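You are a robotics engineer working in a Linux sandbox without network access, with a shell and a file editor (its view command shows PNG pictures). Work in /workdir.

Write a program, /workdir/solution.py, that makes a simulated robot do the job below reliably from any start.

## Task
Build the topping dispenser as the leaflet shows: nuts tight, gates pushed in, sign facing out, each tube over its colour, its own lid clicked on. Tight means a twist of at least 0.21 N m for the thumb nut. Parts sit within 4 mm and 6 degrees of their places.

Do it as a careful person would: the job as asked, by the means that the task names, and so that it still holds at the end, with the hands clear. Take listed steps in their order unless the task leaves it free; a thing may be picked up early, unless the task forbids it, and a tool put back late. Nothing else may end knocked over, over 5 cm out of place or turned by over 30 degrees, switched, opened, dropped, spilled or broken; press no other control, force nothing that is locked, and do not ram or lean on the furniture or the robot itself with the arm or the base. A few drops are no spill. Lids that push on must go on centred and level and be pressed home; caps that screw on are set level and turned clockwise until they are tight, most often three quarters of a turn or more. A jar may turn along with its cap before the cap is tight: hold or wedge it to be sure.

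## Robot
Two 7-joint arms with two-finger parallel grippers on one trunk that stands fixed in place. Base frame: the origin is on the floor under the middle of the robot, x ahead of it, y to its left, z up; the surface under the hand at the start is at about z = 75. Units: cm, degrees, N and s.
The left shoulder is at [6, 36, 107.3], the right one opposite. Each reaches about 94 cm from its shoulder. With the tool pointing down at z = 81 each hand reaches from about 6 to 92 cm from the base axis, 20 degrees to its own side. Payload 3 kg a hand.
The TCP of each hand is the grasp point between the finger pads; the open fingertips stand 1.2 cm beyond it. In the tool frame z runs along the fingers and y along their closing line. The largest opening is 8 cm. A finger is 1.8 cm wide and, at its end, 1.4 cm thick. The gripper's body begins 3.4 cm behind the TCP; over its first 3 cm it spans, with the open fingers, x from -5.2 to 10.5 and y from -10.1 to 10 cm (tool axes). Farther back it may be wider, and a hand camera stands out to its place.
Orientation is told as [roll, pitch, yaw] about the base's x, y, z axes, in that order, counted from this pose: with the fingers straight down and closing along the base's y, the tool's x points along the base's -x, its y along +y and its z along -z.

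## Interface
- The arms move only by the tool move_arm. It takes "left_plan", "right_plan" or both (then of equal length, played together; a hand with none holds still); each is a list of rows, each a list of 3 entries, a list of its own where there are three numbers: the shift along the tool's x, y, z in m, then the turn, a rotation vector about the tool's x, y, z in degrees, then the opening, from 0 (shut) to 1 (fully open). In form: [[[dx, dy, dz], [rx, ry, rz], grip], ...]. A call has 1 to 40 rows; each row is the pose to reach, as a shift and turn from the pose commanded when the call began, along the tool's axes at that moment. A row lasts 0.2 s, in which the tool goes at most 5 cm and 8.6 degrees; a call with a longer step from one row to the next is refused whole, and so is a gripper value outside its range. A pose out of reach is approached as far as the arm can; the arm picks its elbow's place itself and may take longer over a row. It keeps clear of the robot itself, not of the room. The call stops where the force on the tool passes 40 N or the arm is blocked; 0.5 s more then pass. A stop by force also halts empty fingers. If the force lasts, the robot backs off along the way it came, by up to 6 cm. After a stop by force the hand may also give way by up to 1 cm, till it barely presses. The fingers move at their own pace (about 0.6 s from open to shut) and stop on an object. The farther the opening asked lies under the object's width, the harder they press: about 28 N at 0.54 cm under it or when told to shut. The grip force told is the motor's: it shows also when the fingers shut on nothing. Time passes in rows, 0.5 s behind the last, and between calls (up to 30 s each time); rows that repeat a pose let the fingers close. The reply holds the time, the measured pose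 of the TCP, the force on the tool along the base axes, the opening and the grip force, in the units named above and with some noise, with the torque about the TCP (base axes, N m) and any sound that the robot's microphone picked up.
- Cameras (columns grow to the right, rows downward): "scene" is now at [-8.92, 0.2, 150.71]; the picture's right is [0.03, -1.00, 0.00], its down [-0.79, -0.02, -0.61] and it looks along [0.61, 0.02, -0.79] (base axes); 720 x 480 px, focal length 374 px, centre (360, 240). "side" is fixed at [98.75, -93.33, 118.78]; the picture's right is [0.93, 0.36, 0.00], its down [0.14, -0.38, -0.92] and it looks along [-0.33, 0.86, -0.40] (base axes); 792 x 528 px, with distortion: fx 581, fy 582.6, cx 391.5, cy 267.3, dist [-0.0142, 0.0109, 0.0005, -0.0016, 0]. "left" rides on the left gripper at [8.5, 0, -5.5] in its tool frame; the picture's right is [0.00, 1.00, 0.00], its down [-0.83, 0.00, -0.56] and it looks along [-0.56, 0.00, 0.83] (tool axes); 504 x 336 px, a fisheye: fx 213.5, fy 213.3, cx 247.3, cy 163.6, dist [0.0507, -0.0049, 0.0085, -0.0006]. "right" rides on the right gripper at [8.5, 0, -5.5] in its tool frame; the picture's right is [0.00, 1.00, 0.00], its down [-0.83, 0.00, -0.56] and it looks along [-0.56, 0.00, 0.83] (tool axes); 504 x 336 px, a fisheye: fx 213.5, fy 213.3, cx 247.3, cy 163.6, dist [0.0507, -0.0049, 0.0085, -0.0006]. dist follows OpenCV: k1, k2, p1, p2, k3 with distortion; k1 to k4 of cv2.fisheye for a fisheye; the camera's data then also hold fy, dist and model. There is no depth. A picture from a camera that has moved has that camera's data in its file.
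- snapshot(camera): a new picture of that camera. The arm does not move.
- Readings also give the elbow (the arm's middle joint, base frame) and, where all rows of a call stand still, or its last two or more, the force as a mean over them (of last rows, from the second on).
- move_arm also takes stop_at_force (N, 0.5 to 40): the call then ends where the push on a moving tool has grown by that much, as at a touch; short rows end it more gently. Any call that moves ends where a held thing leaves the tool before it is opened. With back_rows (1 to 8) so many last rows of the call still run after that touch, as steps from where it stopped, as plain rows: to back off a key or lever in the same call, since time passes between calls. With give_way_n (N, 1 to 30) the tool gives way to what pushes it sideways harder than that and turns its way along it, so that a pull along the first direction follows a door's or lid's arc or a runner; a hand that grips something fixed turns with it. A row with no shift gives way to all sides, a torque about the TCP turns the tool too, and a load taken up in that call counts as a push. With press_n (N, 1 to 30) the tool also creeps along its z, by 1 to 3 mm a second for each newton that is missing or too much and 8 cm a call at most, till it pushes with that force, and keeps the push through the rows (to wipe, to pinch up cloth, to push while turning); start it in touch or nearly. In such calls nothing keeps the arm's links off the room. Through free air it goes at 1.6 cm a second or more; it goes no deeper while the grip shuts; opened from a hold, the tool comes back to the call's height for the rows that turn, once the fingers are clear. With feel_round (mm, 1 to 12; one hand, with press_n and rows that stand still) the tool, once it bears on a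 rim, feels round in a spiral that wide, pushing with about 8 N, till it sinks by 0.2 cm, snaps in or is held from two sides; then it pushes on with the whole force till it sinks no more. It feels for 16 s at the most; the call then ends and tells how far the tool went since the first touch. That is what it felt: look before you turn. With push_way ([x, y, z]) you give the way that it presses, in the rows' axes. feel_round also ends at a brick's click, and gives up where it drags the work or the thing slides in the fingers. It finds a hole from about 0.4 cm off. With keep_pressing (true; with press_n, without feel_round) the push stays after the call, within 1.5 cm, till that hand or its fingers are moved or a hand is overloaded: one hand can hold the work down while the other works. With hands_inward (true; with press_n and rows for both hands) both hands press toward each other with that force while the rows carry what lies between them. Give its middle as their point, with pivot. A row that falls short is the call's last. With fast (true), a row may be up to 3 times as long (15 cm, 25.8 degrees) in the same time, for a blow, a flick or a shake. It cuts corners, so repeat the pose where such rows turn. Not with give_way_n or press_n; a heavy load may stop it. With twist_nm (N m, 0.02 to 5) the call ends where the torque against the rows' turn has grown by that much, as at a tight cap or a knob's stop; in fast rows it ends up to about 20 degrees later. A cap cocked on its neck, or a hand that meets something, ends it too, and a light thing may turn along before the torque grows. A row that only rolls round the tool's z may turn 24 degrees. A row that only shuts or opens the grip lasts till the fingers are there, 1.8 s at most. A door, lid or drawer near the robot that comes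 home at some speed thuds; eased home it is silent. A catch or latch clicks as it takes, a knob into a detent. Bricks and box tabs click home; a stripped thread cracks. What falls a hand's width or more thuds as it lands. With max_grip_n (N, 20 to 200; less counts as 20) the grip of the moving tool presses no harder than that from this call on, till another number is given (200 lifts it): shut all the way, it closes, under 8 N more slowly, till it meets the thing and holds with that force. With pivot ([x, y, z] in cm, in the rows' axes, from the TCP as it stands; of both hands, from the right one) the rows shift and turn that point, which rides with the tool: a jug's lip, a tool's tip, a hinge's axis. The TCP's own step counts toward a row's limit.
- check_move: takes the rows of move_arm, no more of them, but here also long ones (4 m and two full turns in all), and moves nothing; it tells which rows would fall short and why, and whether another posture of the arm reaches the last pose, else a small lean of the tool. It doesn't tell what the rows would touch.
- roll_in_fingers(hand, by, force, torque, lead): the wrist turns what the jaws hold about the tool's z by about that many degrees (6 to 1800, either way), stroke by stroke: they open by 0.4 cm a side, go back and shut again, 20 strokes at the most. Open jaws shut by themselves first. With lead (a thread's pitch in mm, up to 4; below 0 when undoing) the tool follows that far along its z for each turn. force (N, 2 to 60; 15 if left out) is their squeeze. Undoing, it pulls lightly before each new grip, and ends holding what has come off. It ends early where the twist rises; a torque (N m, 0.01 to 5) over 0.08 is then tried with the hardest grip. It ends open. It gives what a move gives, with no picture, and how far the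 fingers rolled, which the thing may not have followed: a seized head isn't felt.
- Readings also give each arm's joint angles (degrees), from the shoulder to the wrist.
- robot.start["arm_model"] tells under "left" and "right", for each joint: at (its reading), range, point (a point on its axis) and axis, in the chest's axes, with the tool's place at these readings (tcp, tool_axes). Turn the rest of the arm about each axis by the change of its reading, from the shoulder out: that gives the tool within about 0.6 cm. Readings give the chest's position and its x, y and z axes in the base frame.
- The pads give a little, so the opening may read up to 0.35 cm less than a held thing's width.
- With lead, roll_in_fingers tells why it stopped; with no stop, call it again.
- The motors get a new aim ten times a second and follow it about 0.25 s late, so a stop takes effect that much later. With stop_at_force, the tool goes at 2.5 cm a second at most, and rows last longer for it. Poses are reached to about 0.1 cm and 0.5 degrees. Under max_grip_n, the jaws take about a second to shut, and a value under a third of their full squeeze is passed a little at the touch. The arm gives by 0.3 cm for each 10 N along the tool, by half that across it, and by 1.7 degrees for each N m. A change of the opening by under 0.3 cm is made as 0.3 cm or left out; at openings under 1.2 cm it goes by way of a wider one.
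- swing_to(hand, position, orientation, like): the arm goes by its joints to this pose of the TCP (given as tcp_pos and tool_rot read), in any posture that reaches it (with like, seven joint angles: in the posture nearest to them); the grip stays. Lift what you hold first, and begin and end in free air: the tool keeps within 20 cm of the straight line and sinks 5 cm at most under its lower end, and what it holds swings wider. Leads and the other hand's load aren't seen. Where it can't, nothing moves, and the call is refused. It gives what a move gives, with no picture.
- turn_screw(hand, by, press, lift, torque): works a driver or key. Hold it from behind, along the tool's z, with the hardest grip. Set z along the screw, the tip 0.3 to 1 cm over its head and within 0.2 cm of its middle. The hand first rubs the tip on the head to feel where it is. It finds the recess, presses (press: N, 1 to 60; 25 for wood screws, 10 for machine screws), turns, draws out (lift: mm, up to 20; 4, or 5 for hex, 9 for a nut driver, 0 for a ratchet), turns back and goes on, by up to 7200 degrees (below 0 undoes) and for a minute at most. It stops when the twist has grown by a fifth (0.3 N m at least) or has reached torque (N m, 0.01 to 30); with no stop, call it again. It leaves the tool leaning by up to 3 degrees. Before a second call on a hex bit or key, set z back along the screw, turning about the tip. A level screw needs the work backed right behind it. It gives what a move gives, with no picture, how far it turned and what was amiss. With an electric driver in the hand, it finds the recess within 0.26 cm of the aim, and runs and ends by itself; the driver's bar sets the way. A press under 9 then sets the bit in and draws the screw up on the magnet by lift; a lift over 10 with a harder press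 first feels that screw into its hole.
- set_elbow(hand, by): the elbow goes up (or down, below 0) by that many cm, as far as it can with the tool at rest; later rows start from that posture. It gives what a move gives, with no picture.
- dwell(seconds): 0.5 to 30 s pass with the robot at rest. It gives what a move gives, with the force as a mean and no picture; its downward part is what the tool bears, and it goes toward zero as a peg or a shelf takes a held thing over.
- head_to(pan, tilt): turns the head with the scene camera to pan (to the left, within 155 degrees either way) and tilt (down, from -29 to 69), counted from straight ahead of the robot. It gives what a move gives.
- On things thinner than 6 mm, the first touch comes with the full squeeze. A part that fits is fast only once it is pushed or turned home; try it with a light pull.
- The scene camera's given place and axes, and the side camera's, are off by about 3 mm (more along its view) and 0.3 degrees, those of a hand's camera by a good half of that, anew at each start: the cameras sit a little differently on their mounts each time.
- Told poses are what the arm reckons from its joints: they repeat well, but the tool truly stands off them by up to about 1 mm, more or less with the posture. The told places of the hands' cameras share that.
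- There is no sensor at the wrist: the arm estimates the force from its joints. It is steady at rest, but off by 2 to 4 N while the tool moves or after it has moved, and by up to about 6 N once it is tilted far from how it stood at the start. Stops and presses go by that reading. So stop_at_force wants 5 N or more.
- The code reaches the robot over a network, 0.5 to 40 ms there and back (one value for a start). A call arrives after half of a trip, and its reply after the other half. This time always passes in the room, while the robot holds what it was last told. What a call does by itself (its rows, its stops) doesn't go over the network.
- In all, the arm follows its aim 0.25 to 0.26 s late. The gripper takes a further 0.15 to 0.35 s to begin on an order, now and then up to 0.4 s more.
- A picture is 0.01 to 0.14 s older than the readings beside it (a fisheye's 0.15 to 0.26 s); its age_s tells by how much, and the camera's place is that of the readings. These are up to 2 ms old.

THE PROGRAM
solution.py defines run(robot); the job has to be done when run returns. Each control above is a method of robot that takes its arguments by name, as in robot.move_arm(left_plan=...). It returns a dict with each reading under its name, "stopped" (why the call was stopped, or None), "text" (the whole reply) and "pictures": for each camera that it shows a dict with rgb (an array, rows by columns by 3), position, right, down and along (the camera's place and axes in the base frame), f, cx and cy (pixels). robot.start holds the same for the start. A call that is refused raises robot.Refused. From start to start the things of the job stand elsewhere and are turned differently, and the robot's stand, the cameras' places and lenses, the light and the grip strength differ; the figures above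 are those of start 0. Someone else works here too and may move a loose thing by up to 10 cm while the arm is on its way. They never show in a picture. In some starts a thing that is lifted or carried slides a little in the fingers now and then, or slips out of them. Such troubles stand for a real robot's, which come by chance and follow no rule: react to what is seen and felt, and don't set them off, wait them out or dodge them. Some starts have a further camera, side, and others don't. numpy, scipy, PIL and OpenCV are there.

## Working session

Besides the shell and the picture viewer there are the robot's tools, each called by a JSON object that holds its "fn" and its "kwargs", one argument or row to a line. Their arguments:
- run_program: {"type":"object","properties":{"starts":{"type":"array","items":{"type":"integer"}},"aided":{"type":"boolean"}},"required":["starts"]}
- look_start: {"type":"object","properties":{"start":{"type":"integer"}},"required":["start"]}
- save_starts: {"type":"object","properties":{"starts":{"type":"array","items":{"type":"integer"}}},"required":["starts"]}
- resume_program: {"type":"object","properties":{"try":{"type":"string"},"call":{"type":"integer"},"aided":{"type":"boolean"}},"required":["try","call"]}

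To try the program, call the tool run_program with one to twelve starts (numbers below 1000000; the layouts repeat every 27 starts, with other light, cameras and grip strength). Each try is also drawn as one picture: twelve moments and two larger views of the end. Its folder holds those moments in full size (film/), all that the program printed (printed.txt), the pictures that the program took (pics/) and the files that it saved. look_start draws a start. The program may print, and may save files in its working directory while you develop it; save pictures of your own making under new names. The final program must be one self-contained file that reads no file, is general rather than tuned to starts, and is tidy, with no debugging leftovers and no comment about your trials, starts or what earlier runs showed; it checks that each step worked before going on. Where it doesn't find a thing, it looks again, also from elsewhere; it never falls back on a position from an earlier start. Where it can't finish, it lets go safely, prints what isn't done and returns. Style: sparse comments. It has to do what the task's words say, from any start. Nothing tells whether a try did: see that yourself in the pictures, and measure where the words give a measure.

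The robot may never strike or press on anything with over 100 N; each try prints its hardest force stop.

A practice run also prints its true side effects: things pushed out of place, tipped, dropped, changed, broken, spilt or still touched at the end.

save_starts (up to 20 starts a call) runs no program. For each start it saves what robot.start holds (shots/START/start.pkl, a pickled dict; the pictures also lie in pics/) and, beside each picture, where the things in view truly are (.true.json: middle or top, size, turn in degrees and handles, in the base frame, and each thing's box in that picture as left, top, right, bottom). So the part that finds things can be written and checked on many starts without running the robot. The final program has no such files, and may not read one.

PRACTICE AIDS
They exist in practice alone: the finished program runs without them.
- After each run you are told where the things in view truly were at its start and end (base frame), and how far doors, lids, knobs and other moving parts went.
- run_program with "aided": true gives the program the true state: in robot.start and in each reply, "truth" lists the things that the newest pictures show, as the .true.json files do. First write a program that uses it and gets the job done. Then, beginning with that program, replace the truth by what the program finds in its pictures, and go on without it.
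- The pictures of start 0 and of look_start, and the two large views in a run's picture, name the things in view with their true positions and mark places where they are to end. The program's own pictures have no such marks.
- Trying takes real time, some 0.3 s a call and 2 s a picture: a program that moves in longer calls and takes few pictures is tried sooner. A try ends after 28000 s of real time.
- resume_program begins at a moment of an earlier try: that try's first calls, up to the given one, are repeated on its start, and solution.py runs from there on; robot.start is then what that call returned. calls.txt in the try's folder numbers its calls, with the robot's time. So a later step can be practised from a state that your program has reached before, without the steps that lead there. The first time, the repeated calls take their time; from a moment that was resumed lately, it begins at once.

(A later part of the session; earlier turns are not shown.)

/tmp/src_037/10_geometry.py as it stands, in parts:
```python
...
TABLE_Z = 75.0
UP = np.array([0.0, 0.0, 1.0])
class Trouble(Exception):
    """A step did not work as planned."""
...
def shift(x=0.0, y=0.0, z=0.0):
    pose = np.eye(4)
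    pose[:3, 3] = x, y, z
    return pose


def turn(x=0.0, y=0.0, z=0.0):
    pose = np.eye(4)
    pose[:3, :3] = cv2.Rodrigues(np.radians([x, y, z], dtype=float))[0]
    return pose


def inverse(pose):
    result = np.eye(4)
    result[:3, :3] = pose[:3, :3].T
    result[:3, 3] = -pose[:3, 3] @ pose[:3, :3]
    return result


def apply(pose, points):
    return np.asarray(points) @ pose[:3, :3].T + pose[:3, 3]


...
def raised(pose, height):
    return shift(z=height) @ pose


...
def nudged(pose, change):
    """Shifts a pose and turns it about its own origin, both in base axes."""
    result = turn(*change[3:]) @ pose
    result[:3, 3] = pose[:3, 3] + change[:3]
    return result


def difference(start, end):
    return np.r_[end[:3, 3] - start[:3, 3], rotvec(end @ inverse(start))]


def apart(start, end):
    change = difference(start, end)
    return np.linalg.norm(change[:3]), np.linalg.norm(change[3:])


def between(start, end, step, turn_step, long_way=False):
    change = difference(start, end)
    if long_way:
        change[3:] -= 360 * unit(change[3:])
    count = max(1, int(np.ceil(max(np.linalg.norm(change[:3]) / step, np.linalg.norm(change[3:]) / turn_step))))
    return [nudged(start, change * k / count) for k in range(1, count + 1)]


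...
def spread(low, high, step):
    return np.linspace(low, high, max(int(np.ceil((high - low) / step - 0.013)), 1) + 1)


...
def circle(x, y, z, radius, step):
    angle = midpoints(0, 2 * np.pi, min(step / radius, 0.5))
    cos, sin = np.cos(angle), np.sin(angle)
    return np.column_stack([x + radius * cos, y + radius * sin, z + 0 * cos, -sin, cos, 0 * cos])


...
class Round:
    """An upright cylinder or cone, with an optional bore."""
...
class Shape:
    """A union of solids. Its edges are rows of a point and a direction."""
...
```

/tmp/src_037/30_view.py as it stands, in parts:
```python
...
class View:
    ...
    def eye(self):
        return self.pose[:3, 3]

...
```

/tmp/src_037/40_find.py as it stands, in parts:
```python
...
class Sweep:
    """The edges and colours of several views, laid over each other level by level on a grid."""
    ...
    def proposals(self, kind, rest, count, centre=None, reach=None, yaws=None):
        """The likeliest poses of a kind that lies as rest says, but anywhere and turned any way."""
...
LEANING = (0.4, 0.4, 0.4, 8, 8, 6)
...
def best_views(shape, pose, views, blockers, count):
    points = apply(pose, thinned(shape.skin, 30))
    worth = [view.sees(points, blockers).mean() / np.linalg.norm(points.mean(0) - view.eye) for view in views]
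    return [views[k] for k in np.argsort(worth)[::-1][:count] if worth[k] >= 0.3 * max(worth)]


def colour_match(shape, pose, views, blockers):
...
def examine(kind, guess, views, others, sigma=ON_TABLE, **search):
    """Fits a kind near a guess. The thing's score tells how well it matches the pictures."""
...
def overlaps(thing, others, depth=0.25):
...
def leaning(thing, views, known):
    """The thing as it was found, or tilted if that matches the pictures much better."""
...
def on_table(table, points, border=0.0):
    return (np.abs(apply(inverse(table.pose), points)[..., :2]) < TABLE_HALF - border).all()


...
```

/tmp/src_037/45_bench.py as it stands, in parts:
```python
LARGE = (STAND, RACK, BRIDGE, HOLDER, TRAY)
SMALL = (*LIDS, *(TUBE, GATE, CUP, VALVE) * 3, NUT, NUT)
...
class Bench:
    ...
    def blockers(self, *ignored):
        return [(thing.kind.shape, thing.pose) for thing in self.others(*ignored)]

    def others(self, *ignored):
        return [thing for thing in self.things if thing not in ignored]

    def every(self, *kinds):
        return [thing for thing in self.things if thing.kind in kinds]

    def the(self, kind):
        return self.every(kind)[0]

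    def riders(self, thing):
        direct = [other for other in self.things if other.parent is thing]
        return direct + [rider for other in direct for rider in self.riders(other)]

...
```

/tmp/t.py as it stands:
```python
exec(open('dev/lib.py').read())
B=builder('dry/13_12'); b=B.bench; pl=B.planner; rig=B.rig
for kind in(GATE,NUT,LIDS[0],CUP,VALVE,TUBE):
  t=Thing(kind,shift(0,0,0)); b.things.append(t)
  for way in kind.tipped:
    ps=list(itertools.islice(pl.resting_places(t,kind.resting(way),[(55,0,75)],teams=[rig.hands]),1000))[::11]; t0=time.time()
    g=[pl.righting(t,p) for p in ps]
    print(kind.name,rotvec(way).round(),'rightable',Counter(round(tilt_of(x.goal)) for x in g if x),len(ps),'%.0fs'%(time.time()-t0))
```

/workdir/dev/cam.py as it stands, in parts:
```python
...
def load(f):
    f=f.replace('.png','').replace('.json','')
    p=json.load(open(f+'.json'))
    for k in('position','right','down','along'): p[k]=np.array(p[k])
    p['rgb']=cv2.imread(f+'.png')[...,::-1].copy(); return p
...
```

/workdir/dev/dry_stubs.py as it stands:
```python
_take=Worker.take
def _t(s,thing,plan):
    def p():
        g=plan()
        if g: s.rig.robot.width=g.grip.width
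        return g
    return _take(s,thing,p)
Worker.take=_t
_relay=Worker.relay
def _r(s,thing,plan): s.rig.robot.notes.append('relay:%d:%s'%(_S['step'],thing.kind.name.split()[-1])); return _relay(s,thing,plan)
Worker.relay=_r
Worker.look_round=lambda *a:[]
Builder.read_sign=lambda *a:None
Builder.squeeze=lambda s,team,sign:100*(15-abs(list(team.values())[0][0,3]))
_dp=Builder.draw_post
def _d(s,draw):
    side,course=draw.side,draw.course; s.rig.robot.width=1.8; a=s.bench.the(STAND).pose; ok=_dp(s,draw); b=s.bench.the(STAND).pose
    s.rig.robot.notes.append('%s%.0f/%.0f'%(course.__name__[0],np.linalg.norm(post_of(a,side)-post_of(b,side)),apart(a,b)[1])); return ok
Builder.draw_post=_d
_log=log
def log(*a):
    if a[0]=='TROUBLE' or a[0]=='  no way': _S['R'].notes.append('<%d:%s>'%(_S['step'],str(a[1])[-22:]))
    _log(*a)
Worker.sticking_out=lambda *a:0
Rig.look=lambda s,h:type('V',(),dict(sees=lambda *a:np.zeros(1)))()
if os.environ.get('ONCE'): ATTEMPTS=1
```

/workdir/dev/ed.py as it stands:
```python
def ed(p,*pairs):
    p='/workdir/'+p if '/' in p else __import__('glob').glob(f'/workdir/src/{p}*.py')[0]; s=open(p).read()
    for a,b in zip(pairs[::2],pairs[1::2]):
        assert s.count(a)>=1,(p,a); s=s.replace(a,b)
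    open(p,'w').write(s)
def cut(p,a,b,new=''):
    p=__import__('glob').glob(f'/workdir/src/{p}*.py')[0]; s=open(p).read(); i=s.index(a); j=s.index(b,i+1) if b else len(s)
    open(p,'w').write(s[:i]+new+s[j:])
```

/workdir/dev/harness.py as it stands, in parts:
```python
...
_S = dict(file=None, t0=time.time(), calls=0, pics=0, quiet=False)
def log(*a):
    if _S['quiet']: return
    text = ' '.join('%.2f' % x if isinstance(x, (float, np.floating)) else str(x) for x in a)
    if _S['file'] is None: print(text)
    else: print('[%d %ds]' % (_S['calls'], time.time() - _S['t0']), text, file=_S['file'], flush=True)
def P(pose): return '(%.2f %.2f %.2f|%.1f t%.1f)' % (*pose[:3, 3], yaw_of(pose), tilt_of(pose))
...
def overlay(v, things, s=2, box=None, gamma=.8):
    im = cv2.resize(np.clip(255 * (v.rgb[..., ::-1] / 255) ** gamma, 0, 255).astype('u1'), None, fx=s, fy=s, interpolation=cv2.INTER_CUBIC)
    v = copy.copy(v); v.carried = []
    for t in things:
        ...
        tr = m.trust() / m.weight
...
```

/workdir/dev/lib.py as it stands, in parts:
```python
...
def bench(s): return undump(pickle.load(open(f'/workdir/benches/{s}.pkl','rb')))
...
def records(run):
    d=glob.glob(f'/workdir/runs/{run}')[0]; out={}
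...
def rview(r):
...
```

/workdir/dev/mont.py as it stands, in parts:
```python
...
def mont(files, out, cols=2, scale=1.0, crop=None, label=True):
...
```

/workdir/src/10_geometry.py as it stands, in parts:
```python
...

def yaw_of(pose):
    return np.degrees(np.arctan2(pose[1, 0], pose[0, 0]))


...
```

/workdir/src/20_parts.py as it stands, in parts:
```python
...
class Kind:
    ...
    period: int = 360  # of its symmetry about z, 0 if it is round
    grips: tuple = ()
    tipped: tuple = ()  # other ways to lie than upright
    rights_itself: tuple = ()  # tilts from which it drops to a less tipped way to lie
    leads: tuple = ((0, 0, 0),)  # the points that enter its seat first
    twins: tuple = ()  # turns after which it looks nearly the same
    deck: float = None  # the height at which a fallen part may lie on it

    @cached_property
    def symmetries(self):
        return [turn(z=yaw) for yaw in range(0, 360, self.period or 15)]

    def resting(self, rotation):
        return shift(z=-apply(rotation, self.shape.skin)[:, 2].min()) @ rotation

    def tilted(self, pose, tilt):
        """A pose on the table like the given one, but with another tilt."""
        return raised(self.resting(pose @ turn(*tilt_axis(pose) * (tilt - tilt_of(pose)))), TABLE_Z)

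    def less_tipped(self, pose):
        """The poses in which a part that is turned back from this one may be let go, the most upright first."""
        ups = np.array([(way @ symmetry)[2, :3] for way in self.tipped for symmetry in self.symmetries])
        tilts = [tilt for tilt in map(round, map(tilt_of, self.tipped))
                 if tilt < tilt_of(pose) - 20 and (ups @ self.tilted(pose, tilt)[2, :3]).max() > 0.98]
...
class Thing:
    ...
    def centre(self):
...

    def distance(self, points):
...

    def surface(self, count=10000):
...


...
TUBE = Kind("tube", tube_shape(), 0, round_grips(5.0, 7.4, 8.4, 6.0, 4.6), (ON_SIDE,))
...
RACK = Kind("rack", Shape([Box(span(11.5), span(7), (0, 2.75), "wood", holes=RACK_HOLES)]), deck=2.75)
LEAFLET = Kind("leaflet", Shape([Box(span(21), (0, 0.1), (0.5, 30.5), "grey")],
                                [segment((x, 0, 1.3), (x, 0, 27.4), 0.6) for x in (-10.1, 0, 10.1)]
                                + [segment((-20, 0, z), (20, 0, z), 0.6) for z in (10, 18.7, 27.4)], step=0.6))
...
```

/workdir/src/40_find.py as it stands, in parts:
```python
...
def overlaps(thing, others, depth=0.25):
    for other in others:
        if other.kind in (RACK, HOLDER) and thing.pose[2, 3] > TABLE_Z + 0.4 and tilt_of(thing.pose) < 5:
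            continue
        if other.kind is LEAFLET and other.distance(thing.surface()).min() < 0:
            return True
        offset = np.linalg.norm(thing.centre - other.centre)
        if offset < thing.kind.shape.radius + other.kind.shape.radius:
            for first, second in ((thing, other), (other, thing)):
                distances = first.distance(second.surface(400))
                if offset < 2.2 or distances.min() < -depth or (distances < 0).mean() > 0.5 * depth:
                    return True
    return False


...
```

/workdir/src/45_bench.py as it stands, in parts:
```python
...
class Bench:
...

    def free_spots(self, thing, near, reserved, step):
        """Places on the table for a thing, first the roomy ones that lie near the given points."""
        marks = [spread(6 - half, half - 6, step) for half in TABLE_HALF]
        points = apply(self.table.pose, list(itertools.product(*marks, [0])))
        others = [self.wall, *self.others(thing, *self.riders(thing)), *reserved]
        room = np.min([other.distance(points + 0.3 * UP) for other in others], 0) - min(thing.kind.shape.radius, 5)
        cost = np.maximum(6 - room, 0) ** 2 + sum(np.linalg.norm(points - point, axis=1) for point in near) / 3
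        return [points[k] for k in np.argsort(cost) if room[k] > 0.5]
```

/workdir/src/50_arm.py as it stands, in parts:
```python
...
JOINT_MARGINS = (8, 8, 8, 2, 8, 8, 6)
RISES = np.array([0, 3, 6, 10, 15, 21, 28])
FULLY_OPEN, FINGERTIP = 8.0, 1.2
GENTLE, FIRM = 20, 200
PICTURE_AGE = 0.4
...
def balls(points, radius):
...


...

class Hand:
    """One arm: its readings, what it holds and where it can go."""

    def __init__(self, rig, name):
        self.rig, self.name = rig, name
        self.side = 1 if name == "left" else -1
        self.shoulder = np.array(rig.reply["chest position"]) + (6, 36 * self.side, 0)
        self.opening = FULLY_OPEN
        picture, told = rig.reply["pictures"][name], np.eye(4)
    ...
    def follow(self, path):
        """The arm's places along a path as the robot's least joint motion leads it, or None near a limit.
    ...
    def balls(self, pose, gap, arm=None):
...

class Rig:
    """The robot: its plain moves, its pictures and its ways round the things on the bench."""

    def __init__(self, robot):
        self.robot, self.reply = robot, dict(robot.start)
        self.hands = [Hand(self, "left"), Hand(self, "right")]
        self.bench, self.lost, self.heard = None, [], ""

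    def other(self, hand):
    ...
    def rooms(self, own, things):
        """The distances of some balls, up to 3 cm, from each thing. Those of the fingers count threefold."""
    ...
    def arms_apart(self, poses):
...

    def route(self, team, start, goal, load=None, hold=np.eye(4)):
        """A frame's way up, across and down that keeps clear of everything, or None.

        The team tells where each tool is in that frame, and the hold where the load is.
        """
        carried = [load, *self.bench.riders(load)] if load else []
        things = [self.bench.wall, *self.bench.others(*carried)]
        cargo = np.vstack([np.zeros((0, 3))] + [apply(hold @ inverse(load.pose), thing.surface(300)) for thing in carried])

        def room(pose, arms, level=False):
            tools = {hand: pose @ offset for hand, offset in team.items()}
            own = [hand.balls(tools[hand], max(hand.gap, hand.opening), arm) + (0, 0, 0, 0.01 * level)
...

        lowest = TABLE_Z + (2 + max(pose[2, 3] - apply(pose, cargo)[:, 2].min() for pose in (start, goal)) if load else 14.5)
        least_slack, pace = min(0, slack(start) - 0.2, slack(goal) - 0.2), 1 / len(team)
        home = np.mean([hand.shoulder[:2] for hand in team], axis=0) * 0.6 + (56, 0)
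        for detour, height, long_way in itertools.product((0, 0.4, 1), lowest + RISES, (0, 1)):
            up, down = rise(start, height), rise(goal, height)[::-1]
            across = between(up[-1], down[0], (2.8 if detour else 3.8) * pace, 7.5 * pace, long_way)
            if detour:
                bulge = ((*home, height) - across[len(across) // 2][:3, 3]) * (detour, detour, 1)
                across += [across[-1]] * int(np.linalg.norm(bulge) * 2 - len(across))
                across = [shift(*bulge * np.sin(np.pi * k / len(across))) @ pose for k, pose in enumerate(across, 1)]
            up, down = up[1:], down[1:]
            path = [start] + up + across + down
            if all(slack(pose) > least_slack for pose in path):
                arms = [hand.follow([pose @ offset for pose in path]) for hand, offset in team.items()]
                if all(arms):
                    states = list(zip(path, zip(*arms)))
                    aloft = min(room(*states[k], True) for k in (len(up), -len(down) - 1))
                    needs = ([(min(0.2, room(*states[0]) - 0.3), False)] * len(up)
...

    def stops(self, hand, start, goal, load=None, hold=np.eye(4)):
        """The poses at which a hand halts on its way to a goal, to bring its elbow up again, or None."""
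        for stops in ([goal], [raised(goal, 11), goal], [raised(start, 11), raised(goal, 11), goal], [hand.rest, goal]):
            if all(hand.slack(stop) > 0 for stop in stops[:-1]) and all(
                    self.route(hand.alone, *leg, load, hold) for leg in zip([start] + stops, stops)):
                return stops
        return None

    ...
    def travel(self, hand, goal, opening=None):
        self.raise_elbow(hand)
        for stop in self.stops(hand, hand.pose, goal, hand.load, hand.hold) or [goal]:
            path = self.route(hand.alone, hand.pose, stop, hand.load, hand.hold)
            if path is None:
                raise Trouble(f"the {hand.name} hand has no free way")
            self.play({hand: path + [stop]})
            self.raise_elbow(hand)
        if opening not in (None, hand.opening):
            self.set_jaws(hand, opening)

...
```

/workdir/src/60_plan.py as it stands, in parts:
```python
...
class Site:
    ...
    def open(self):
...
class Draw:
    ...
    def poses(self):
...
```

```bash
cd /workdir && cp -r src /tmp/src_039 && cat > /tmp/e.py <<'E'
exec(open('/workdir/dev/ed.py').read())
cut('50','    def route(self, team','    def stops(self','''    def route(self, team, start, goal, load=None, hold=np.eye(4)):
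        return Passage(self, team, start, goal, load, hold).level_way()

''')
ed('50','''class Rig:''','''class Passage:
    """A frame's way to a goal. The team tells where each tool is in that frame, and the hold where the load is."""

    def __init__(self, rig, team, start, goal, load, hold):
        self.rig, self.team, self.start, self.goal = rig, team, start, goal
        carried = [load, *rig.bench.riders(load)] if load else []
        self.things = [rig.bench.wall, *rig.bench.others(*carried)]
        self.least_slack = min(0, self.slack(start) - 0.2, self.slack(goal) - 0.2)
        self.cargo, self.lowest = np.zeros((0, 3)), TABLE_Z + 14.5
        if load:
            skins = [apply(hold @ inverse(load.pose), thing.surface(300)) for thing in carried]
            self.cargo = np.vstack(skins)
            hang = max(pose[2, 3] - apply(pose, self.cargo)[:, 2].min() for pose in (start, goal))
            self.lowest = TABLE_Z + 2 + max(hang, np.ptp(apply(start, skins[0])[:, 2]) - 0.3 if len(team) == 1 else 0)

    def slack(self, pose):
        return min(hand.slack(pose @ offset) for hand, offset in self.team.items())

    def room(self, pose, arms=(None, None), level=True):
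        tools = {hand: pose @ offset for hand, offset in self.team.items()}
        own = [hand.balls(tools[hand], max(hand.gap, hand.opening), arm) + (0, 0, 0, 0.01 * level)
               for hand, arm in zip(tools, arms)]
        own.append(balls(apply(pose, self.cargo), 0.01))
        return min(*self.rig.rooms(np.vstack(own), self.things), self.rig.arms_apart(tools))

    def passes(self, before, pose, arms, need, level):
        space, midway = self.room(pose, arms, level), nudged(before, difference(before, pose) / 2)
        return space > need and (space == 3 or self.room(midway, arms, level) > need)

    def free(self, up, across, down):
        path = [self.start] + up + across + down
        if min(map(self.slack, path)) <= self.least_slack:
            return False
        arms = [hand.follow([pose @ offset for pose in path]) for hand, offset in self.team.items()]
        if not all(arms):
            return False
        states = list(zip(path, zip(*arms)))
        aloft = min(self.room(*states[k]) for k in (len(up), -len(down) - 1))
        needs = ([(min(0.2, self.room(*states[0], False) - 0.3), False)] * len(up)
                 + [(np.clip(aloft - 0.3, 0.2, 1.2), True)] * len(across)
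                 + [(np.clip(self.room(*states[-1], False) - 0.3, 0, 0.2), False)] * len(down))
        return all(self.passes(before, *state, *need) for before, state, need in zip(path, states[1:], needs))

    def rise(self, pose, height):
        way = between(pose, raised(pose, max(height - pose[2, 3], 0)), 2.6 / len(self.team), 7)
        return list(itertools.takewhile(lambda each: self.slack(each) > self.least_slack + 0.1, [pose] + way))

    def level_way(self):
        """A way up, across and down that keeps clear of everything, or None."""
        home, pace = np.mean([hand.shoulder[:2] for hand in self.team], axis=0) * 0.6 + (56, 0), 1 / len(self.team)
        for detour, height, long_way in itertools.product((0, 0.4, 1), self.lowest + RISES, (0, 1)):
            up, down = self.rise(self.start, height), self.rise(self.goal, height)[::-1]
            across = between(up[-1], down[0], (2.8 if detour else 3.8) * pace, 7.5 * pace, long_way)
            if detour:
                across = bulged(across, ((*home, height) - across[len(across) // 2][:3, 3]) * (detour, detour, 1))
            if self.free(up[1:], across, down[1:]):
                return up[1:] + across + down[1:]
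        return None

    def floor(self, pose):
        """The least height at which a pose has room."""
        need = min(self.room(pose) - 0.3, 2)
        lower = (raised(pose, height - pose[2, 3]) for height in np.arange(self.lowest, pose[2, 3], 2))
        return next((low for low in lower if self.slack(low) > self.least_slack and self.room(low) > need), pose)[2, 3]

    def stairs(self, across):
        """The parts of a way under the given one that rises as late and sinks as early as it can."""
        heights = np.array([self.start[2, 3], *map(self.floor, across), self.goal[2, 3]])
        heights = np.minimum(np.maximum.accumulate(heights), np.maximum.accumulate(heights[::-1])[::-1])[1:-1]
        corners = [raised(pose, max(heights[k:k + 2]) - pose[2, 3]) for k in range(len(across) - 1) for pose in across[k:k + 2]]
        steps = [between(*pair, 4.6, 8) for pair in zip(corners, corners[1:]) if max(apart(*pair)) > 0.1]
        return between(self.start, corners[0], 2.6, 7), sum(steps, []), between(corners[-1], self.goal, 2.6, 7)

    def low_way(self):
        """A way on which the load would have the least to fall, off the table's edges, or None."""
        def hazard(path):
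            return sum(pose[2, 3] - self.lowest + 0.5 + 5 * (not on_table(self.rig.bench.table, pose[:3, 3], 8))
                       for pose in path)

        path = self.level_way()
        if path is None or max(pose[2, 3] for pose in path) < self.lowest + 2:
            return path
        across = [pose for pose, after in zip([self.start] + path, path) if np.abs(pose - after)[:2].max() > 0.001]
        across.append(raised(self.goal, max(pose[2, 3] for pose in path) - self.goal[2, 3]))
        aside = np.cross(UP, (self.goal - self.start)[:3, 3])
        ways = [self.stairs(across[:1] + bulged(across[1:], share * aside)) for share in BULGES if len(across) > 2]
        return next((sum(way, []) for way in sorted(ways, key=lambda way: hazard(sum(way, [])))
                     if hazard(sum(way, [])) < hazard(path) and self.free(*way)), path)


class Rig:''',
'''class Hand:''','''def bulged(path, bulge):
    path = path + path[-1:] * int(np.linalg.norm(bulge) * 2 - len(path))
    return [shift(*bulge * np.sin(np.pi * k / len(path))) @ pose for k, pose in enumerate(path, 1)]


class Hand:''',
'''RISES = np.array([0, 3, 6, 10, 15, 21, 28])
''','''RISES = np.array([0, 3, 6, 10, 15, 21, 28])
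BULGES = (0, -0.2, 0.2, -0.4, 0.4)
''',
'''            path = self.route(hand.alone, hand.pose, stop, hand.load, hand.hold)
            if path is None:
                raise Trouble(f"the {hand.name} hand has no free way")''','''            passage = Passage(self, hand.alone, hand.pose, stop, hand.load, hand.hold)
            path = passage.low_way() if hand.load else passage.level_way()
            if hand.load and path: log("  carry", [int(p[2, 3] - passage.lowest + 0.5) for p in path], [int(p[2, 3] - passage.lowest + 0.5) for p in passage.level_way()] if _S["file"] is None else "")  #DEV
            if path is None:
                raise Trouble(f"the {hand.name} hand has no free way")''')
ed('50','''    path = path + path[-1:] * int(np.linalg.norm(bulge) * 2 - len(path))
''','','''                across = bulged(across, ((*home, height) - across[len(across) // 2][:3, 3]) * (detour, detour, 1))
''','''                bulge = ((*home, height) - across[len(across) // 2][:3, 3]) * (detour, detour, 1)
                across = bulged(across + across[-1:] * int(np.linalg.norm(bulge) * 2 - len(across)), bulge)
''')
E
python /tmp/e.py; cat dev/dry.py | cut -c1-250; time NOSAVE=1 python dev/dry.py 16 -v 2>&1 | grep -E "carry|STEP|ok|TROUBLE|Error" | sed 's/, / /g' | cut -c1-200
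```

```text
"""dry.py STATE|layout...: runs the planning and motion logic on a kinematic stand-in, with perfect sight."""
exec(open('/workdir/dev/lib.py').read())
VERB='-v' in sys.argv; _S['quiet']=not VERB
class Dry(FakeRobot):
    def answer(s,**k): return dict(stopped=None,text='',**k)
    def put(s,h,pose,q):
        s.rig.reply.update({h.name+'_tcp_pos':pose[:3,3].copy(),h.name+'_tool_rot':Rotation.from_matrix((pose@FINGERS_DOWN)[:3,:3]).as_euler('xyz',True),h.name+'_joint angles':q})
    def move_arm(s,**a):
        s.calls+=1
        for h in s.rig.hands:
            rows=a.get(h.name+'_plan')
            if not rows: continue
            p0=last=h.pose; q=h.reading('joint angles')
            for d,r,g in rows:
                pose=p0@shift(*np.array(d)*100)@turn(*r); dd,da=apart(last,pose); last=pose; s.rows+=1
                assert dd<5 and da<8.6,('long row',dd,da)
                for _ in range(2):
                    tool,pts,ax=h.chain(q); J=np.vstack([np.radians(np.cross(ax,tool[:3,3]-pts)).T,ax.T]); q=q+J.T@np.linalg.solve(J@J.T+1e-4*np.eye(6),difference(tool,pose))
                s.put(h,pose,q); T=[s.rig.bench.wall]+s.rig.bench.others(h.load,*[t for t in s.rig.bench.every(SIGN) if s.rig.other(h).load is t])
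                if dd>.01 or da>.1:
                    own=h.balls(pose,h.gap,(pts[3],pts[4],ax[4]*np.sign(ax[4]@(pts[4]-pts[3])))); rm=s.rig.rooms(own,T)
                    if rm.min()<-.05 and not (g==0 and T[rm.argmin()].kind in (STAND,*LIDS) and not h.load) and T[rm.argmin()].kind is not SIGN: log('HIT',T[rm.argmin()].kind.name,rm.min(),own[(T[rm.argmin()].distance(own[:,:3])-own[:,3]).argmin(),3]
            s.rig.reply[h.name+'_finger_gap']=g*8 if g else s.width
        return s.answer()
    def set_elbow(s,hand,by):
        h=s.rig.hands[hand=='right']; s.put(h,h.pose,np.array(h.posture(h.pose)[0])); return s.answer()
    def swing_to(s,hand,**a): return s.set_elbow(hand,0)
    def roll_in_fingers(s,hand,**a): s.rig.reply[hand+'_finger_gap']=3.75; return {'stopped':'torque asked for','text':'','fingers rolled':2200}
    def dwell(s,**a): return s.answer()
Rig.call=_call; Rig.look=lambda s,h:None
Worker.refit=lambda *a,**k:True; Worker.check_hold=lambda *a,**k:None; examine=lambda kind,pose,*a,**k:Thing(kind,pose)
exec(open('/workdir/dev/dry_stubs.py').read())
def dry(name):
    R=_S['R']=Dry(); R.calls=R.rows=0; R.hits={}; t0=time.time(); _S['step']=-1
    if '/' in name: B=builder(name); first=int(name[-2:])
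    else:
        B=Builder(FakeRobot()); b=B.bench=B.rig.bench=bench(name); B.planner=Planner(B.rig); first=1
        if not b.every(SIGN): b.things.append(Thing(SIGN,b.the(HOLDER).pose@IN_HOLDER))
        sg=[t for t in truth(name) if 'sign' in t['name']][0]
        if abs(wrapped(yaw_of(b.the(HOLDER).pose)-sg['yaw']))>90: b.the(HOLDER).pose=b.the(HOLDER).pose@turn(z=180)
        b.the(SIGN).pose=b.the(HOLDER).pose@IN_HOLDER; b.the(SIGN).parent=b.the(HOLDER)
        for t in b.things:
            if t.kind in SMALL+LARGE and tilt_of(t.pose)<5: t.pose[2,3]=75+(.65 if t.pose[2,3]>75.35 else 0)
    R.rig=B.rig; B.rig.robot=R
    if '/' not in name:
        for h in B.rig.hands: R.put(h,h.rest,np.array(h.posture(h.rest)[0]))
    out='ok'; notes=R.notes=[]
    for k,(nm,step) in enumerate(B.steps()):
        if k<first or k>LAST: continue
        _S['step']=k; log('STEP',k,nm); tag=name.split('/')[-1].split('_')[0]
        if tag!='state' and not os.environ.get('NOSAVE'): pickle.dump(_state(B),open('/workdir/runs/dry/%s_%02d.pkl'%(tag,k),'wb'))
        try: B.persist(step)
        except Trouble as e:
            out='FAIL %d %s: %s [%s]'%(k,nm,e,' '.join(f.name for f in traceback.extract_tb(e.__traceback__)[2:]))
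            if VERB: traceback.print_exc()
            break
    print(name,out,'calls',R.calls,'rows',R.rows,'%.0fs'%(time.time()-t0),' '.join(notes),' '.join('!%d:%s%.1f'%(a,b,v) for (a,b),v in R.hits.items()),flush=True); return B
LAST=int(os.environ.get('LAST',99))
if __name__=='__main__':
    for n in sys.argv[1:]:
        if n[0]!='-': B=dry(n)
STEP 1 stand
STEP 2 crumb tray
  carry [0 0 0 0 2 2 2 4 4 4 4 4 4 8 8 10 10 10 7] [2 5 7 10 13 15 15 15 15 15 15 15 15 15 15 15 15 15 15 13 10 7]
STEP 3 cup
  carry [0 0 0 0 0 0 0 2 2 4 4 6 6 6 8] [2 5 8 10 13 15 15 15 15 15 15 15 15 15 15 15 13 10 8]
STEP 4 cup
  carry [0 0 2 2 2 2 6 6 6 6 6 6 6 6 8] [2 3 4 4 5 5 6 6 7 7 8 8 8]
STEP 5 cup
  carry [2 5 8 10 10 6 6 6 6 6 6 6 6 6 6 6 6 4 1 1 1] [2 5 7 10 13 15 15 15 15 15 15 15 15 15 15 15 15 15 15 13 10 8 6 3 1]
  carry [0 1 2 2 3 4 5 6 6 7 8 8] [0 1 2 2 3 4 5 6 6 7 8 8]
STEP 6 bridge
  carry [2 3 6 9 12 14 17 17] [2 3 6 9 12 14 17 17]
STEP 7 thumb nut
  carry [2 3 4 6 7 9 10 12 13 14 16 17 17] [2 3 4 6 7 9 10 12 13 14 16 17 17]
STEP 8 thumb nut
  carry [2 4 6 7 8 9 10 11 12 13 13 14 15 16 17 17] [2 4 6 7 8 9 10 11 12 13 13 14 15 16 17 17]
STEP 9 valve body
  carry [0 2 2 2 2 2 2 2 2 2 2 2 2 2 2 2 2 2 2 2 2 2 2 6 10 10 10 10 10 12 15] [1 4 6 7 7 8 8 9 9 10 11 11 12 12 13 13 14 15 15]
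STEP 10 valve body
  carry [2 4 6 7 8 9 10 11 12 12 13 14 15 16 16] [2 4 6 7 8 9 10 11 12 12 13 14 15 16 16]
STEP 11 valve body
  carry [0 0 0 0] [0 0 0 0]
  carry [0 2 3 5 6 8 10 11 13 15 15] [0 2 3 5 6 8 10 11 13 15 15]
STEP 12 slide gate
  carry [2 5 7 10 10 10 10 10 7 4 4 4 4 4 4 1 1 1 1] [2 5 7 10 10 10 10 10 10 10 10 10 10 10 10 8 6 3 1]
  carry [1 3 4 5 6 7 8 9 9 10 11 12 13 14 15 15] [1 3 4 5 6 7 8 9 9 10 11 12 13 14 15 15]
STEP 13 slide gate
  carry [0 0 0 0 4 4 4 4 4 4 4 4 4 4 4 6 6 8 8 11 14 14 15] [1 3 4 4 5 6 7 7 8 9 10 10 11 12 13 13 14 15 15]
STEP 14 slide gate
  carry [0 0 1 1 1 1] [0 0 1 1 1 1]
  carry [0 1 2 3 5 6 7 8 9 10 11 13 14 15 15] [0 1 2 3 5 6 7 8 9 10 11 13 14 15 15]
STEP 15 tube
  carry [0 0 0 0 2 2 2 2 6 10 14 14 14 14 16 18] [1 3 5 8 10 11 12 13 14 14 15 16 17 18 18]
STEP 16 tube
  carry [0 2 4 6 8 10 12 14 16 18 18] [0 2 4 6 8 10 12 14 16 18 18]
STEP 17 tube
  carry [0 2 4 6 8 10 12 14 16 18 18] [0 2 4 6 8 10 12 14 16 18 18]
STEP 18 brown lid
  carry [2 3 5 7 10 12 14 16 18 21 23 25 27 27] [2 3 5 7 10 12 14 16 18 21 23 25 27 27]
STEP 19 pink lid
  carry [0 0 4 8 8 10 10 14 18 18 22 22 24 24 24 24 26 27] [2 5 7 9 12 14 16 19 21 22 23 23 24 25 26 26 27 27]
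STEP 20 green lid
  carry [3 5 8 10 11 12 13 14 15 16 17 18 19 20 21 22 23 24 25 26 27 27] [3 5 8 10 11 12 13 14 15 16 17 18 19 20 21 22 23 24 25 26 27 27]
STEP 21 sign
  carry [0 0 1 1 1 1] [0 0 1 1 1 1]
STEP 22 putting the sign's holder back
  carry [0 0 0 1 1 1] [0 0 0 1 1 1]
16 ok calls 541 rows 3540 131s relay:5:cup relay:11:body relay:12:gate relay:14:gate relay:21:holder !7:bridge-1.6 !8:bridge-1.6 !12:valve body-0.6
real	2m10.936s
user	2m6.413s
sys	0m4.302s
```

```bash
cd /workdir && sed -i "s/; __name__='m'//" /tmp/t.py && python /tmp/t.py 2>&1 | tail -30
```

```text
    2 4 4 6 6 6 6 6 10 10 12 12 12 12 12 12 12 14 15 17 True
    2 4 4 6 6 6 9 9 10 10 12 12 12 12 12 12 12 14 15 17 False
    2 4 4 4 4 4 6 6 6 8 8 10 10 12 12 12 14 15 17 True
    2 4 4 4 4 4 4 9 9 10 10 10 10 12 12 12 12 12 12 14 15 17 False
    2 2 2 4 4 4 4 6 6 10 10 10 10 10 12 12 12 12 12 14 15 17 False
dry/16_07 ok calls 29 rows 241 7s  !7:bridge-1.6
    1 2 2 2 6 6 6 10 10 12 12 14 14 14 14 16 18 True
    1 2 2 2 2 2 2 4 4 8 12 12 14 14 14 16 18 True
    1 2 2 2 4 4 6 6 10 10 12 12 14 14 14 14 16 18 False
    1 2 2 2 4 4 4 4 4 4 7 11 14 14 14 16 18 True
    1 2 2 4 4 6 6 8 8 10 10 12 12 14 14 14 14 16 18 False
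dry/16_16 ok calls 17 rows 88 3s  
    0 0 0 0 0 0 0 4 8 8 8 10 10 14 18 18 21 21 22 22 23 23 24 24 24 24 24 26 27 True
    0 0 0 0 0 4 4 4 4 4 7 10 10 14 14 16 16 19 22 22 23 23 24 24 24 24 24 26 27 True
    0 0 0 0 0 3 6 6 8 8 11 14 14 18 18 19 19 19 19 19 19 22 22 24 24 24 24 26 27 False
    0 0 0 0 0 2 2 2 4 4 4 4 4 4 4 4 8 8 11 15 18 18 18 18 21 24 24 24 24 24 24 24 26 27 True
    0 0 0 0 0 2 2 2 6 6 10 14 14 14 14 16 16 16 20 20 21 21 22 22 22 22 22 22 22 22 22 22 25 27 False
dry/16_20 ok calls 27 rows 233 6s  
```

```bash
cd /workdir && cat > /tmp/e.py <<'E'
exec(open('/workdir/dev/ed.py').read())
cut('50','    def floor(self, pose)','class Rig:','''    def floor(self, pose):
        """The least height at which a pose has room."""
        need = min(self.room(pose) - 0.3, 2.2)
        lower = (raised(pose, height - pose[2, 3]) for height in np.arange(self.lowest, pose[2, 3], 1.5))
        return next((low for low in lower if self.slack(low) > self.least_slack and self.room(low) > need), pose)[2, 3]

    def sagging(self, track):
        """The way up, across and down under a level track that rises as late and sinks as early as it can."""
        heights = np.array([self.start[2, 3], *map(self.floor, track), self.goal[2, 3]])
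        heights = np.minimum(np.maximum.accumulate(heights), np.maximum.accumulate(heights[::-1])[::-1])
        corners = [raised(pose, height - pose[2, 3]) for pose, height in zip(track, heights[1:])]
        return (between(self.start, corners[0], 2.6, 7), through(corners, 0.6, 1.1)[::-7][::-1],
                between(corners[-1], self.goal, 2.6, 7))

    def hazard(self, path):
        edges = sum(not on_table(self.rig.bench.table, pose[:3, 3], 8) for pose in path)
        return 3 * edges + sum(np.clip(pose[2, 3] - self.lowest, 0.3, 8) for pose in path)

    def low_way(self):
        """A way on which the load would have little to fall and is off the table's edges, or None."""
        path = self.level_way()
        if path is None:
            return None
        top, aside = max(pose[2, 3] for pose in path), np.cross(UP, (self.goal - self.start)[:3, 3])
        level = [raised(pose, top - pose[2, 3]) for pose in [self.start] + path]
        track = through(level, 2, 4)
        ways = [self.sagging(level[:1] + bulged(track, share * aside)) for share in BULGES if track and top > self.lowest + 2]
        return next((sum(way, []) for way in sorted(ways, key=lambda way: self.hazard(sum(way, []))) if self.free(*way)), path)


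''')
ed('10','''def yaw_of(pose):''','''def through(poses, step, turn_step):
    legs = [pair for pair in zip(poses, poses[1:]) if max(apart(*pair)) > 0.01]
    return [pose for leg in legs for pose in between(*leg, step, turn_step)]


def yaw_of(pose):''')
E
python /tmp/e.py; time NOSAVE=1 python dev/dry.py 16 -v 2>&1 | grep -E "carry|ok|TROUBLE|Error" | sed 's/, / /g' | cut -c1-200
```

```text
  carry [0 0 0 0 0 2 3 3 3 5 5 5 6 9 10 9 9 7] [2 5 7 10 13 15 15 15 15 15 15 15 15 15 15 15 15 15 15 13 10 7]
  carry [0 0 0 0 0 0 0 0 3 5 5 5 6 8] [2 5 8 10 13 15 15 15 15 15 15 15 15 15 15 15 13 10 8]
  carry [0 0 2 3 3 3 5 8 8 8 8 8 8 8] [2 3 4 4 5 5 6 6 7 7 8 8 8]
  carry [2 4 7 9 7 5 5 5 5 5 5 5 5 5 5 2 1 1 1 1 1 1 1] [2 5 7 10 13 15 15 15 15 15 15 15 15 15 15 15 15 15 15 13 10 8 6 3 1]
  carry [0 0 0 0 2 3 3 5 6 6 6 6 6 8] [0 1 2 2 3 4 5 6 6 7 8 8]
  carry [2 3 6 10 12 12 15 17] [2 3 6 9 12 14 17 17]
  carry [2 3 4 5 5 5 6 6 8 10 11 12 12 14 15 17] [2 3 4 6 7 9 10 12 13 14 16 17 17]
  carry [2 3 6 6 6 6 7 8 8 8 8 11 11 12 12 12 14 15 17] [2 4 6 7 8 9 10 11 12 13 13 14 15 16 17 17]
  carry [0 0 1 2 2 2 2 2 2 2 2 2 2 2 2 3 3 3 6 9 11 11 13 15] [1 4 6 7 7 8 8 9 9 10 11 11 12 12 13 13 14 15 15]
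  carry [0 1 3 3 3 3 3 3 6 9 9 11 13 14 14 14 14 15 16] [2 4 6 7 8 9 10 11 12 12 13 14 15 16 16]
  carry [0 0 0 0] [0 0 0 0]
  carry [0 0 0 2 2 2 3 4 6 9 11 11 13 15] [0 2 3 5 6 8 10 11 13 15 15]
  carry [2 3 7 10 10 10 7 3 3 3 3 3 3 3 3 3 1] [2 5 7 10 10 10 10 10 10 10 10 10 10 10 10 8 6 3 1]
  carry [0 0 2 5 6 6 8 8 8 8 8 8 8 10 11 12 14 15] [1 3 4 5 6 7 8 9 9 10 11 12 13 14 15 15]
  carry [0 0 0 0 0 3 5 5 5 5 5 5 5 5 5 5 5 7 8 10 14 15] [1 3 4 4 5 6 7 7 8 9 10 10 11 12 13 13 14 15 15]
  carry [0 0 1 1 1 1] [0 0 1 1 1 1]
  carry [0 0 0 0 0 2 5 5 5 5 5 5 7 8 8 11 14 15] [0 1 2 3 5 6 7 8 9 10 11 13 14 15 15]
  carry [0 0 0 0 0 0 0 0 1 2 4 8 12 14 14 16 18] [1 3 5 8 10 11 12 13 14 14 15 16 17 18 18]
  carry [1 3 3 3 3 3 3 5 8 12 14 14 16 18] [0 2 4 6 8 10 12 14 16 18 18]
  carry [0 0 0 0 0 2 3 6 9 13 14 14 16 18] [0 2 4 6 8 10 12 14 16 18 18]
  carry [0 0 3 5 5 5 5 5 6 10 13 14 16 20 23 23 23 25 27] [2 3 5 7 10 12 14 16 18 21 23 25 27 27]
  carry [0 1 5 7 11 14 18 21 23 23 23 23 25 27] [2 5 7 9 12 14 16 19 21 22 23 23 24 25 26 26 27 27]
  carry [0 0 0 0 0 0 3 5 5 5 6 9 13 15 18 22 23 23 23 23 23 23 23 25 27] [3 5 8 10 11 12 13 14 15 16 17 18 19 20 21 22 23 24 25 26 27 27]
  carry [0 0 1 1 1 1] [0 0 1 1 1 1]
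  carry [0 0 0 1 1 1] [0 0 0 1 1 1]
16 ok calls 542 rows 3583 170s relay:5:cup relay:11:body relay:12:gate relay:14:gate relay:21:holder !7:bridge-1.6 !8:bridge-1.6 !12:valve body-0.6
real	2m50.027s
user	2m45.982s
sys	0m3.556s
```

```bash
cd /workdir && cat > /tmp/e.py <<'E'
exec(open('/workdir/dev/ed.py').read())
ed('50','''        """The least height at which a pose has room."""''','''        """The least height at which a pose has room, also for a load that has slid down a little."""''',
'''        return next((low for low in lower if self.slack(low) > self.least_slack and self.room(low) > need), pose)[2, 3]
''','''        height = next((low for low in lower if self.slack(low) > self.least_slack and self.room(low) > need), pose)[2, 3]
        return min(height + min((height - self.lowest) / 4, 1.5), pose[2, 3])
''','''        return (between(self.start, corners[0], 2.6, 7), through(corners, 0.6, 1.1)[::-7][::-1],
                between(corners[-1], self.goal, 2.6, 7))''','''        return (through([self.start, corners[0]], 2.6, 7), through(corners, 0.6, 1.1)[::-7][::-1],
                through([corners[-1], self.goal], 2.6, 7))''')
ed('20','''    def resting(self, rotation):''','''    @cached_property
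    def propped(self):
        """Evenly spread ways to lean on something."""
        step, most = min(np.degrees(2.2 / self.shape.radius), 30), 180 if self.shape.radius < 8 else 40
        return [self.resting(turn(x=tilt) @ turn(z=spin)) for tilt in spread(0, most, step)[1:]
                for spin in np.arange(0, self.period or 1, step / max(np.sin(np.radians(tilt)), 0.01))]

    def resting(self, rotation):''')
ed('45','''    def free_spots(self''','''    def odd_guesses(self, kind, views, known, centre):
        """The likeliest poses of a kind that leans on something near a point."""
        reach = kind.shape.radius + 5
        sweep = Sweep(views, centre[:2] - reach, centre[:2] + reach)
        decks = {0} | {thing.pose[2, 3] + thing.kind.deck - TABLE_Z for thing in known
                       if thing.kind.deck and np.linalg.norm((thing.surface() - centre)[:, :2], axis=1).min() < reach - 3}
        found = [each for deck in decks for rest in kind.propped for each in sweep.proposals(kind, raised(rest, deck), 2, centre, 5)]
        things = (Thing(kind, pose, 0) for _, pose in sorted(found, key=lambda each: -each[0]))
        return list(itertools.islice((thing for thing in things if not overlaps(thing, known, 1)), 5))

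    def free_spots(self''')
E
python /tmp/e.py; cat > /tmp/t.py <<'E'
exec(open('/workdir/dev/lib.py').read())
R=records('039_start127'); V=[rview(R[c]) for c in (698,700,702)]; b=V[0][1]; views=[v for v,_ in V]
t=min(b.every(TUBE),key=lambda t:np.linalg.norm(t.centre-(50.5,24.8,79))); known=b.others(t)
for place in ((50.48,24.82,79.55),(43.83,31.63,77.45),(59.08,5.41,81.55)):
    t0=time.time(); G=b.odd_guesses(TUBE,views,known,np.array(place)); print(time.time()-t0)
    for g in G:
        l=leaning(g,views,known); print(P(g.pose),P(l.pose),l.centre,round(l.score,2))
    print(time.time()-t0)
print({k.name:len(k.propped) for k in set(SMALL+LARGE)})
E
python /tmp/t.py
```

```text
0.9038810729980469
(54.80 18.17 84.34|173.0 t157.5) (54.80 18.17 84.34|173.0 t157.5) [55.01 19.9  80.14] 0
(55.00 20.26 84.34|179.6 t157.5) (56.30 21.67 84.86|179.7 t172.0) [56.3  22.3  80.35] 0.33
(53.25 20.61 87.09|179.6 t157.5) (53.42 21.06 87.21|-178.8 t155.6) [52.91 22.86 83.07] 0.23
(53.70 21.25 87.09|146.4 t157.5) (53.58 20.98 87.35|146.2 t151.7) [54.82 22.75 83.34] 0.31
(55.63 21.18 78.31|-20.7 t22.5) (56.16 20.41 77.54|-22.4 t20.9) [55.02 19.27 81.79] 0.3
2.7542662620544434
0.8381068706512451
(42.95 28.48 78.31|-173.7 t22.5) (42.30 29.69 77.35|-173.5 t9.4) [42.06 30.39 81.84] 0.38
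(42.69 28.60 83.67|159.7 t135.0) (43.26 28.94 84.29|160.3 t146.5) [43.99 31.34 80.49] 0.31
(42.69 28.95 83.17|159.7 t135.0) (42.69 28.95 83.17|159.7 t135.0) [43.81 31.96 79.95] 0
(44.89 32.08 76.53|-160.4 t45.0) (46.32 31.60 76.58|-155.4 t60.1) [44.44 35.07 78.85] 0.31
(44.89 32.08 76.03|-160.4 t45.0) (44.89 32.08 76.03|-160.4 t45.0) [43.81 35.11 79.24] 0
2.3648202419281006
1.1361126899719238
(58.35 5.04 77.16|-127.2 t22.5) (58.35 5.04 77.16|-127.2 t22.5) [56.96  6.09 81.36] 0
(58.35 5.04 77.56|-127.2 t22.5) (58.35 5.04 77.56|-127.2 t22.5) [56.96  6.09 81.76] 0
(60.78 3.76 77.63|-120.5 t45.0) (61.04 3.60 78.14|-120.5 t47.7) [58.14  5.3  81.2 ] 0.4
(53.90 6.74 77.16|146.4 t22.5) (53.77 5.99 77.28|146.2 t22.7) [54.78  7.43 81.47] 0.38
(55.41 8.42 84.77|66.5 t135.0) (55.41 8.42 84.77|66.5 t135.0) [58.36  7.14 81.55] 0
2.8566246032714844
{'thumb nut': 6, 'stand': 120, 'crumb tray': 31, 'sign holder': 120, 'slide gate': 47, 'tube': 8, 'bridge': 56, 'pink lid': 6, 'brown lid': 6, 'green lid': 6, 'rack': 79, 'cup': 6, 'valve body': 25}
```

```bash
cd /workdir && cat > /tmp/t.py <<'E'
exec(open('/workdir/dev/lib.py').read())
R=records('039_start127'); V=[rview(R[c]) for c in (698,700,702)]; b=V[0][1]; views=[v for v,_ in V]
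t=min(b.every(TUBE),key=lambda t:np.linalg.norm(t.centre-(50.5,24.8,79))); known=b.others(t)
print(P(b.the(LEAFLET).pose),P(b.the(RACK).pose))
out=[]
for tilt,yaw in itertools.product((15,30,45),range(0,360,30)):
    r=turn(z=yaw)@TUBE.resting(turn(x=tilt)); p=shift(*(np.array([42,30])-apply(r,TUBE.shape.centre)[:2]),75)@r
    s=Thing(TUBE,p)
    for _ in range(2): s=examine(TUBE,s.pose,views,known,LEANING,reach=15,about=TUBE.shape.centre,starts=200)
    out.append(s)
out.sort(key=lambda s:-s.score); bl=[(o.kind.shape,o.pose) for o in known]
for s in out[:4]: print(P(s.pose),s.centre,s.score,colour_match(TUBE.shape,s.pose,views,bl),s.surface()[:,2].min(),b.the(LEAFLET).distance(s.surface()).min(),overlaps(s,known,.6))
mont([overlay(v,[out[0],b.the(LEAFLET)],2,bx) for v,bx in zip(views[1:],((60,0,260,130),(260,50,460,180)))],'/tmp/m.png',2)
E
python /tmp/t.py
```

```text
(42.05 12.30 75.00|89.9 t30.0) (53.99 39.44 75.00|90.2 t0.0)
(44.77 29.92 75.81|-90.1 t36.2) [42.08 29.94 79.48] 0.5834131085587189 0.8950492 74.94796644454433 -0.044252466288872944 True
(44.77 29.92 75.81|-90.1 t36.2) [42.08 29.94 79.48] 0.5829898343375406 0.8950137 74.94880384817633 -0.0451175499839053 True
(44.77 29.93 75.82|-66.2 t36.2) [42.08 29.94 79.49] 0.5754046570479995 0.8684088 74.94482314177411 -0.040414740234012925 True
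(44.77 29.92 75.82|-65.9 t36.2) [42.08 29.94 79.49] 0.5754028469839557 0.86857235 74.94890521715958 -0.036981787337666105 True
```

View /tmp/m.png

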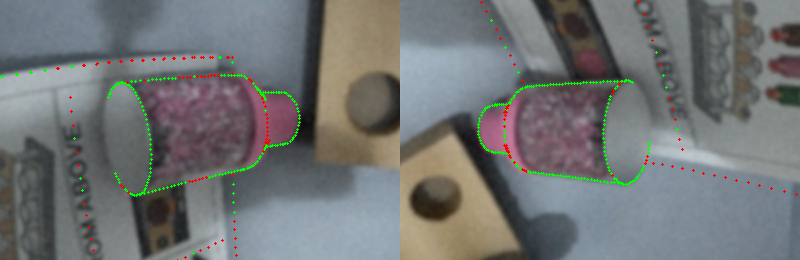

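```bash
cd /workdir && cat > /tmp/e.py <<'E'
exec(open('/workdir/dev/ed.py').read())
ed('40','''        if other.kind is LEAFLET and other.distance(thing.surface()).min() < 0:
            return True
''','''        if other.kind is LEAFLET and other.distance(thing.surface()).min() < 0:
            behind = apply(inverse(other.pose), thing.surface())[:, 1]
            if min(behind.max(), -behind.min()) > depth:
                return True
''')
E
python /tmp/e.py; cat > /tmp/t.py <<'E'
exec(open('/workdir/dev/lib.py').read())
def tshape(c,f): return Shape([Round((0, 1.85), 1.48, c), Round((1.85, 3.05), (1.48, 2.45), c), Round((3.05, 7.5), 2.45, f), Round((7.5, 8.9), 2.45), Round((8.9, 9.1), 2.45, "grey")], [circle(0, 0, 3.05, 2.45, 0.2)], step=0.2)
SH={'pink':[tshape('pink','pink'),tshape('pink','filled')],'green':[tshape('green','green'),tshape('green','filled')],'brown':[tshape('brown','black'),tshape('brown','brown')]}
out={k:[] for k in SH}
for s in range(122,134):
    R=records(f'039_start{s}'); cs=sorted(R)[:16]; views=[rview(R[c])[0] for c in cs]; b=rview(R[sorted(R)[22]])[1]
    for v in views: v.grey=R[sorted(R)[22]]['grey']*0+np.median([u.grey for u,c in zip(views,cs) if R[c]['hand']==R[cs[views.index(v)]]['hand']],0)
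    for t in b.every(TUBE):
        bl=b.blockers(t); vs=best_views(TUBE.shape,t.pose,views,bl,4)
        out[t.flavour].append([colour_match(sh,t.pose,vs,bl) for sh in [TUBE.shape]+SH[t.flavour]])
for k,v in out.items(): print(k); print(np.array(v).T)
R=records('039_start127'); V=[rview(R[c]) for c in (698,700,702)]; b=V[0][1]; views=[v for v,_ in V]
t=min(b.every(TUBE),key=lambda t:np.linalg.norm(t.centre-(50.5,24.8,79))); known=b.others(t)
for place in ((43.83,31.63,77.45),):
    G=b.odd_guesses(TUBE,views,known,np.array(place))
    for g in G:
        l=leaning(g,views,known); print(P(g.pose),P(l.pose),l.centre,round(l.score,2))
E
python /tmp/t.py
```

```text
pink
[[0.75 0.7  0.71 0.77 0.86 0.87 0.69 0.87 0.72 0.88 0.66 0.67]
 [0.69 0.56 0.58 0.65 0.67 0.7  0.58 0.71 0.65 0.77 0.51 0.53]
 [0.75 0.68 0.69 0.73 0.84 0.84 0.67 0.85 0.72 0.87 0.64 0.66]]
green
[[0.81 0.68 0.74 0.67 0.96 0.82 0.87 0.91 0.93 0.9  0.76 0.68]
 [0.64 0.55 0.66 0.62 0.59 0.63 0.71 0.63 0.7  0.79 0.58 0.47]
 [0.79 0.64 0.72 0.66 0.91 0.8  0.84 0.85 0.85 0.87 0.73 0.66]]
brown
[[0.82 0.8  0.78 0.95 0.81 0.93 0.92 0.95 0.75 0.85 0.92 0.79]
 [0.75 0.71 0.69 0.87 0.73 0.8  0.77 0.81 0.65 0.83 0.82 0.73]
 [0.75 0.41 0.45 0.44 0.78 0.36 0.39 0.39 0.38 0.59 0.45 0.49]]
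(43.10 30.30 75.56|-87.3 t22.5) (43.10 30.30 75.56|-87.3 t22.5) [41.36 30.21 79.76] 0
(43.45 30.09 76.06|-93.9 t22.5) (43.45 30.09 76.06|-93.9 t22.5) [41.71 30.21 80.26] 0
(38.92 30.32 87.09|86.5 t157.5) (38.92 30.32 87.09|86.5 t157.5) [40.66 30.21 82.89] 0
(42.95 28.48 78.31|-173.7 t22.5) (42.30 29.69 77.35|-173.5 t9.4) [42.06 30.39 81.84] 0.38
(44.00 28.48 84.34|-173.7 t157.5) (44.00 28.48 84.34|-173.7 t157.5) [43.81 30.21 80.14] 0
```

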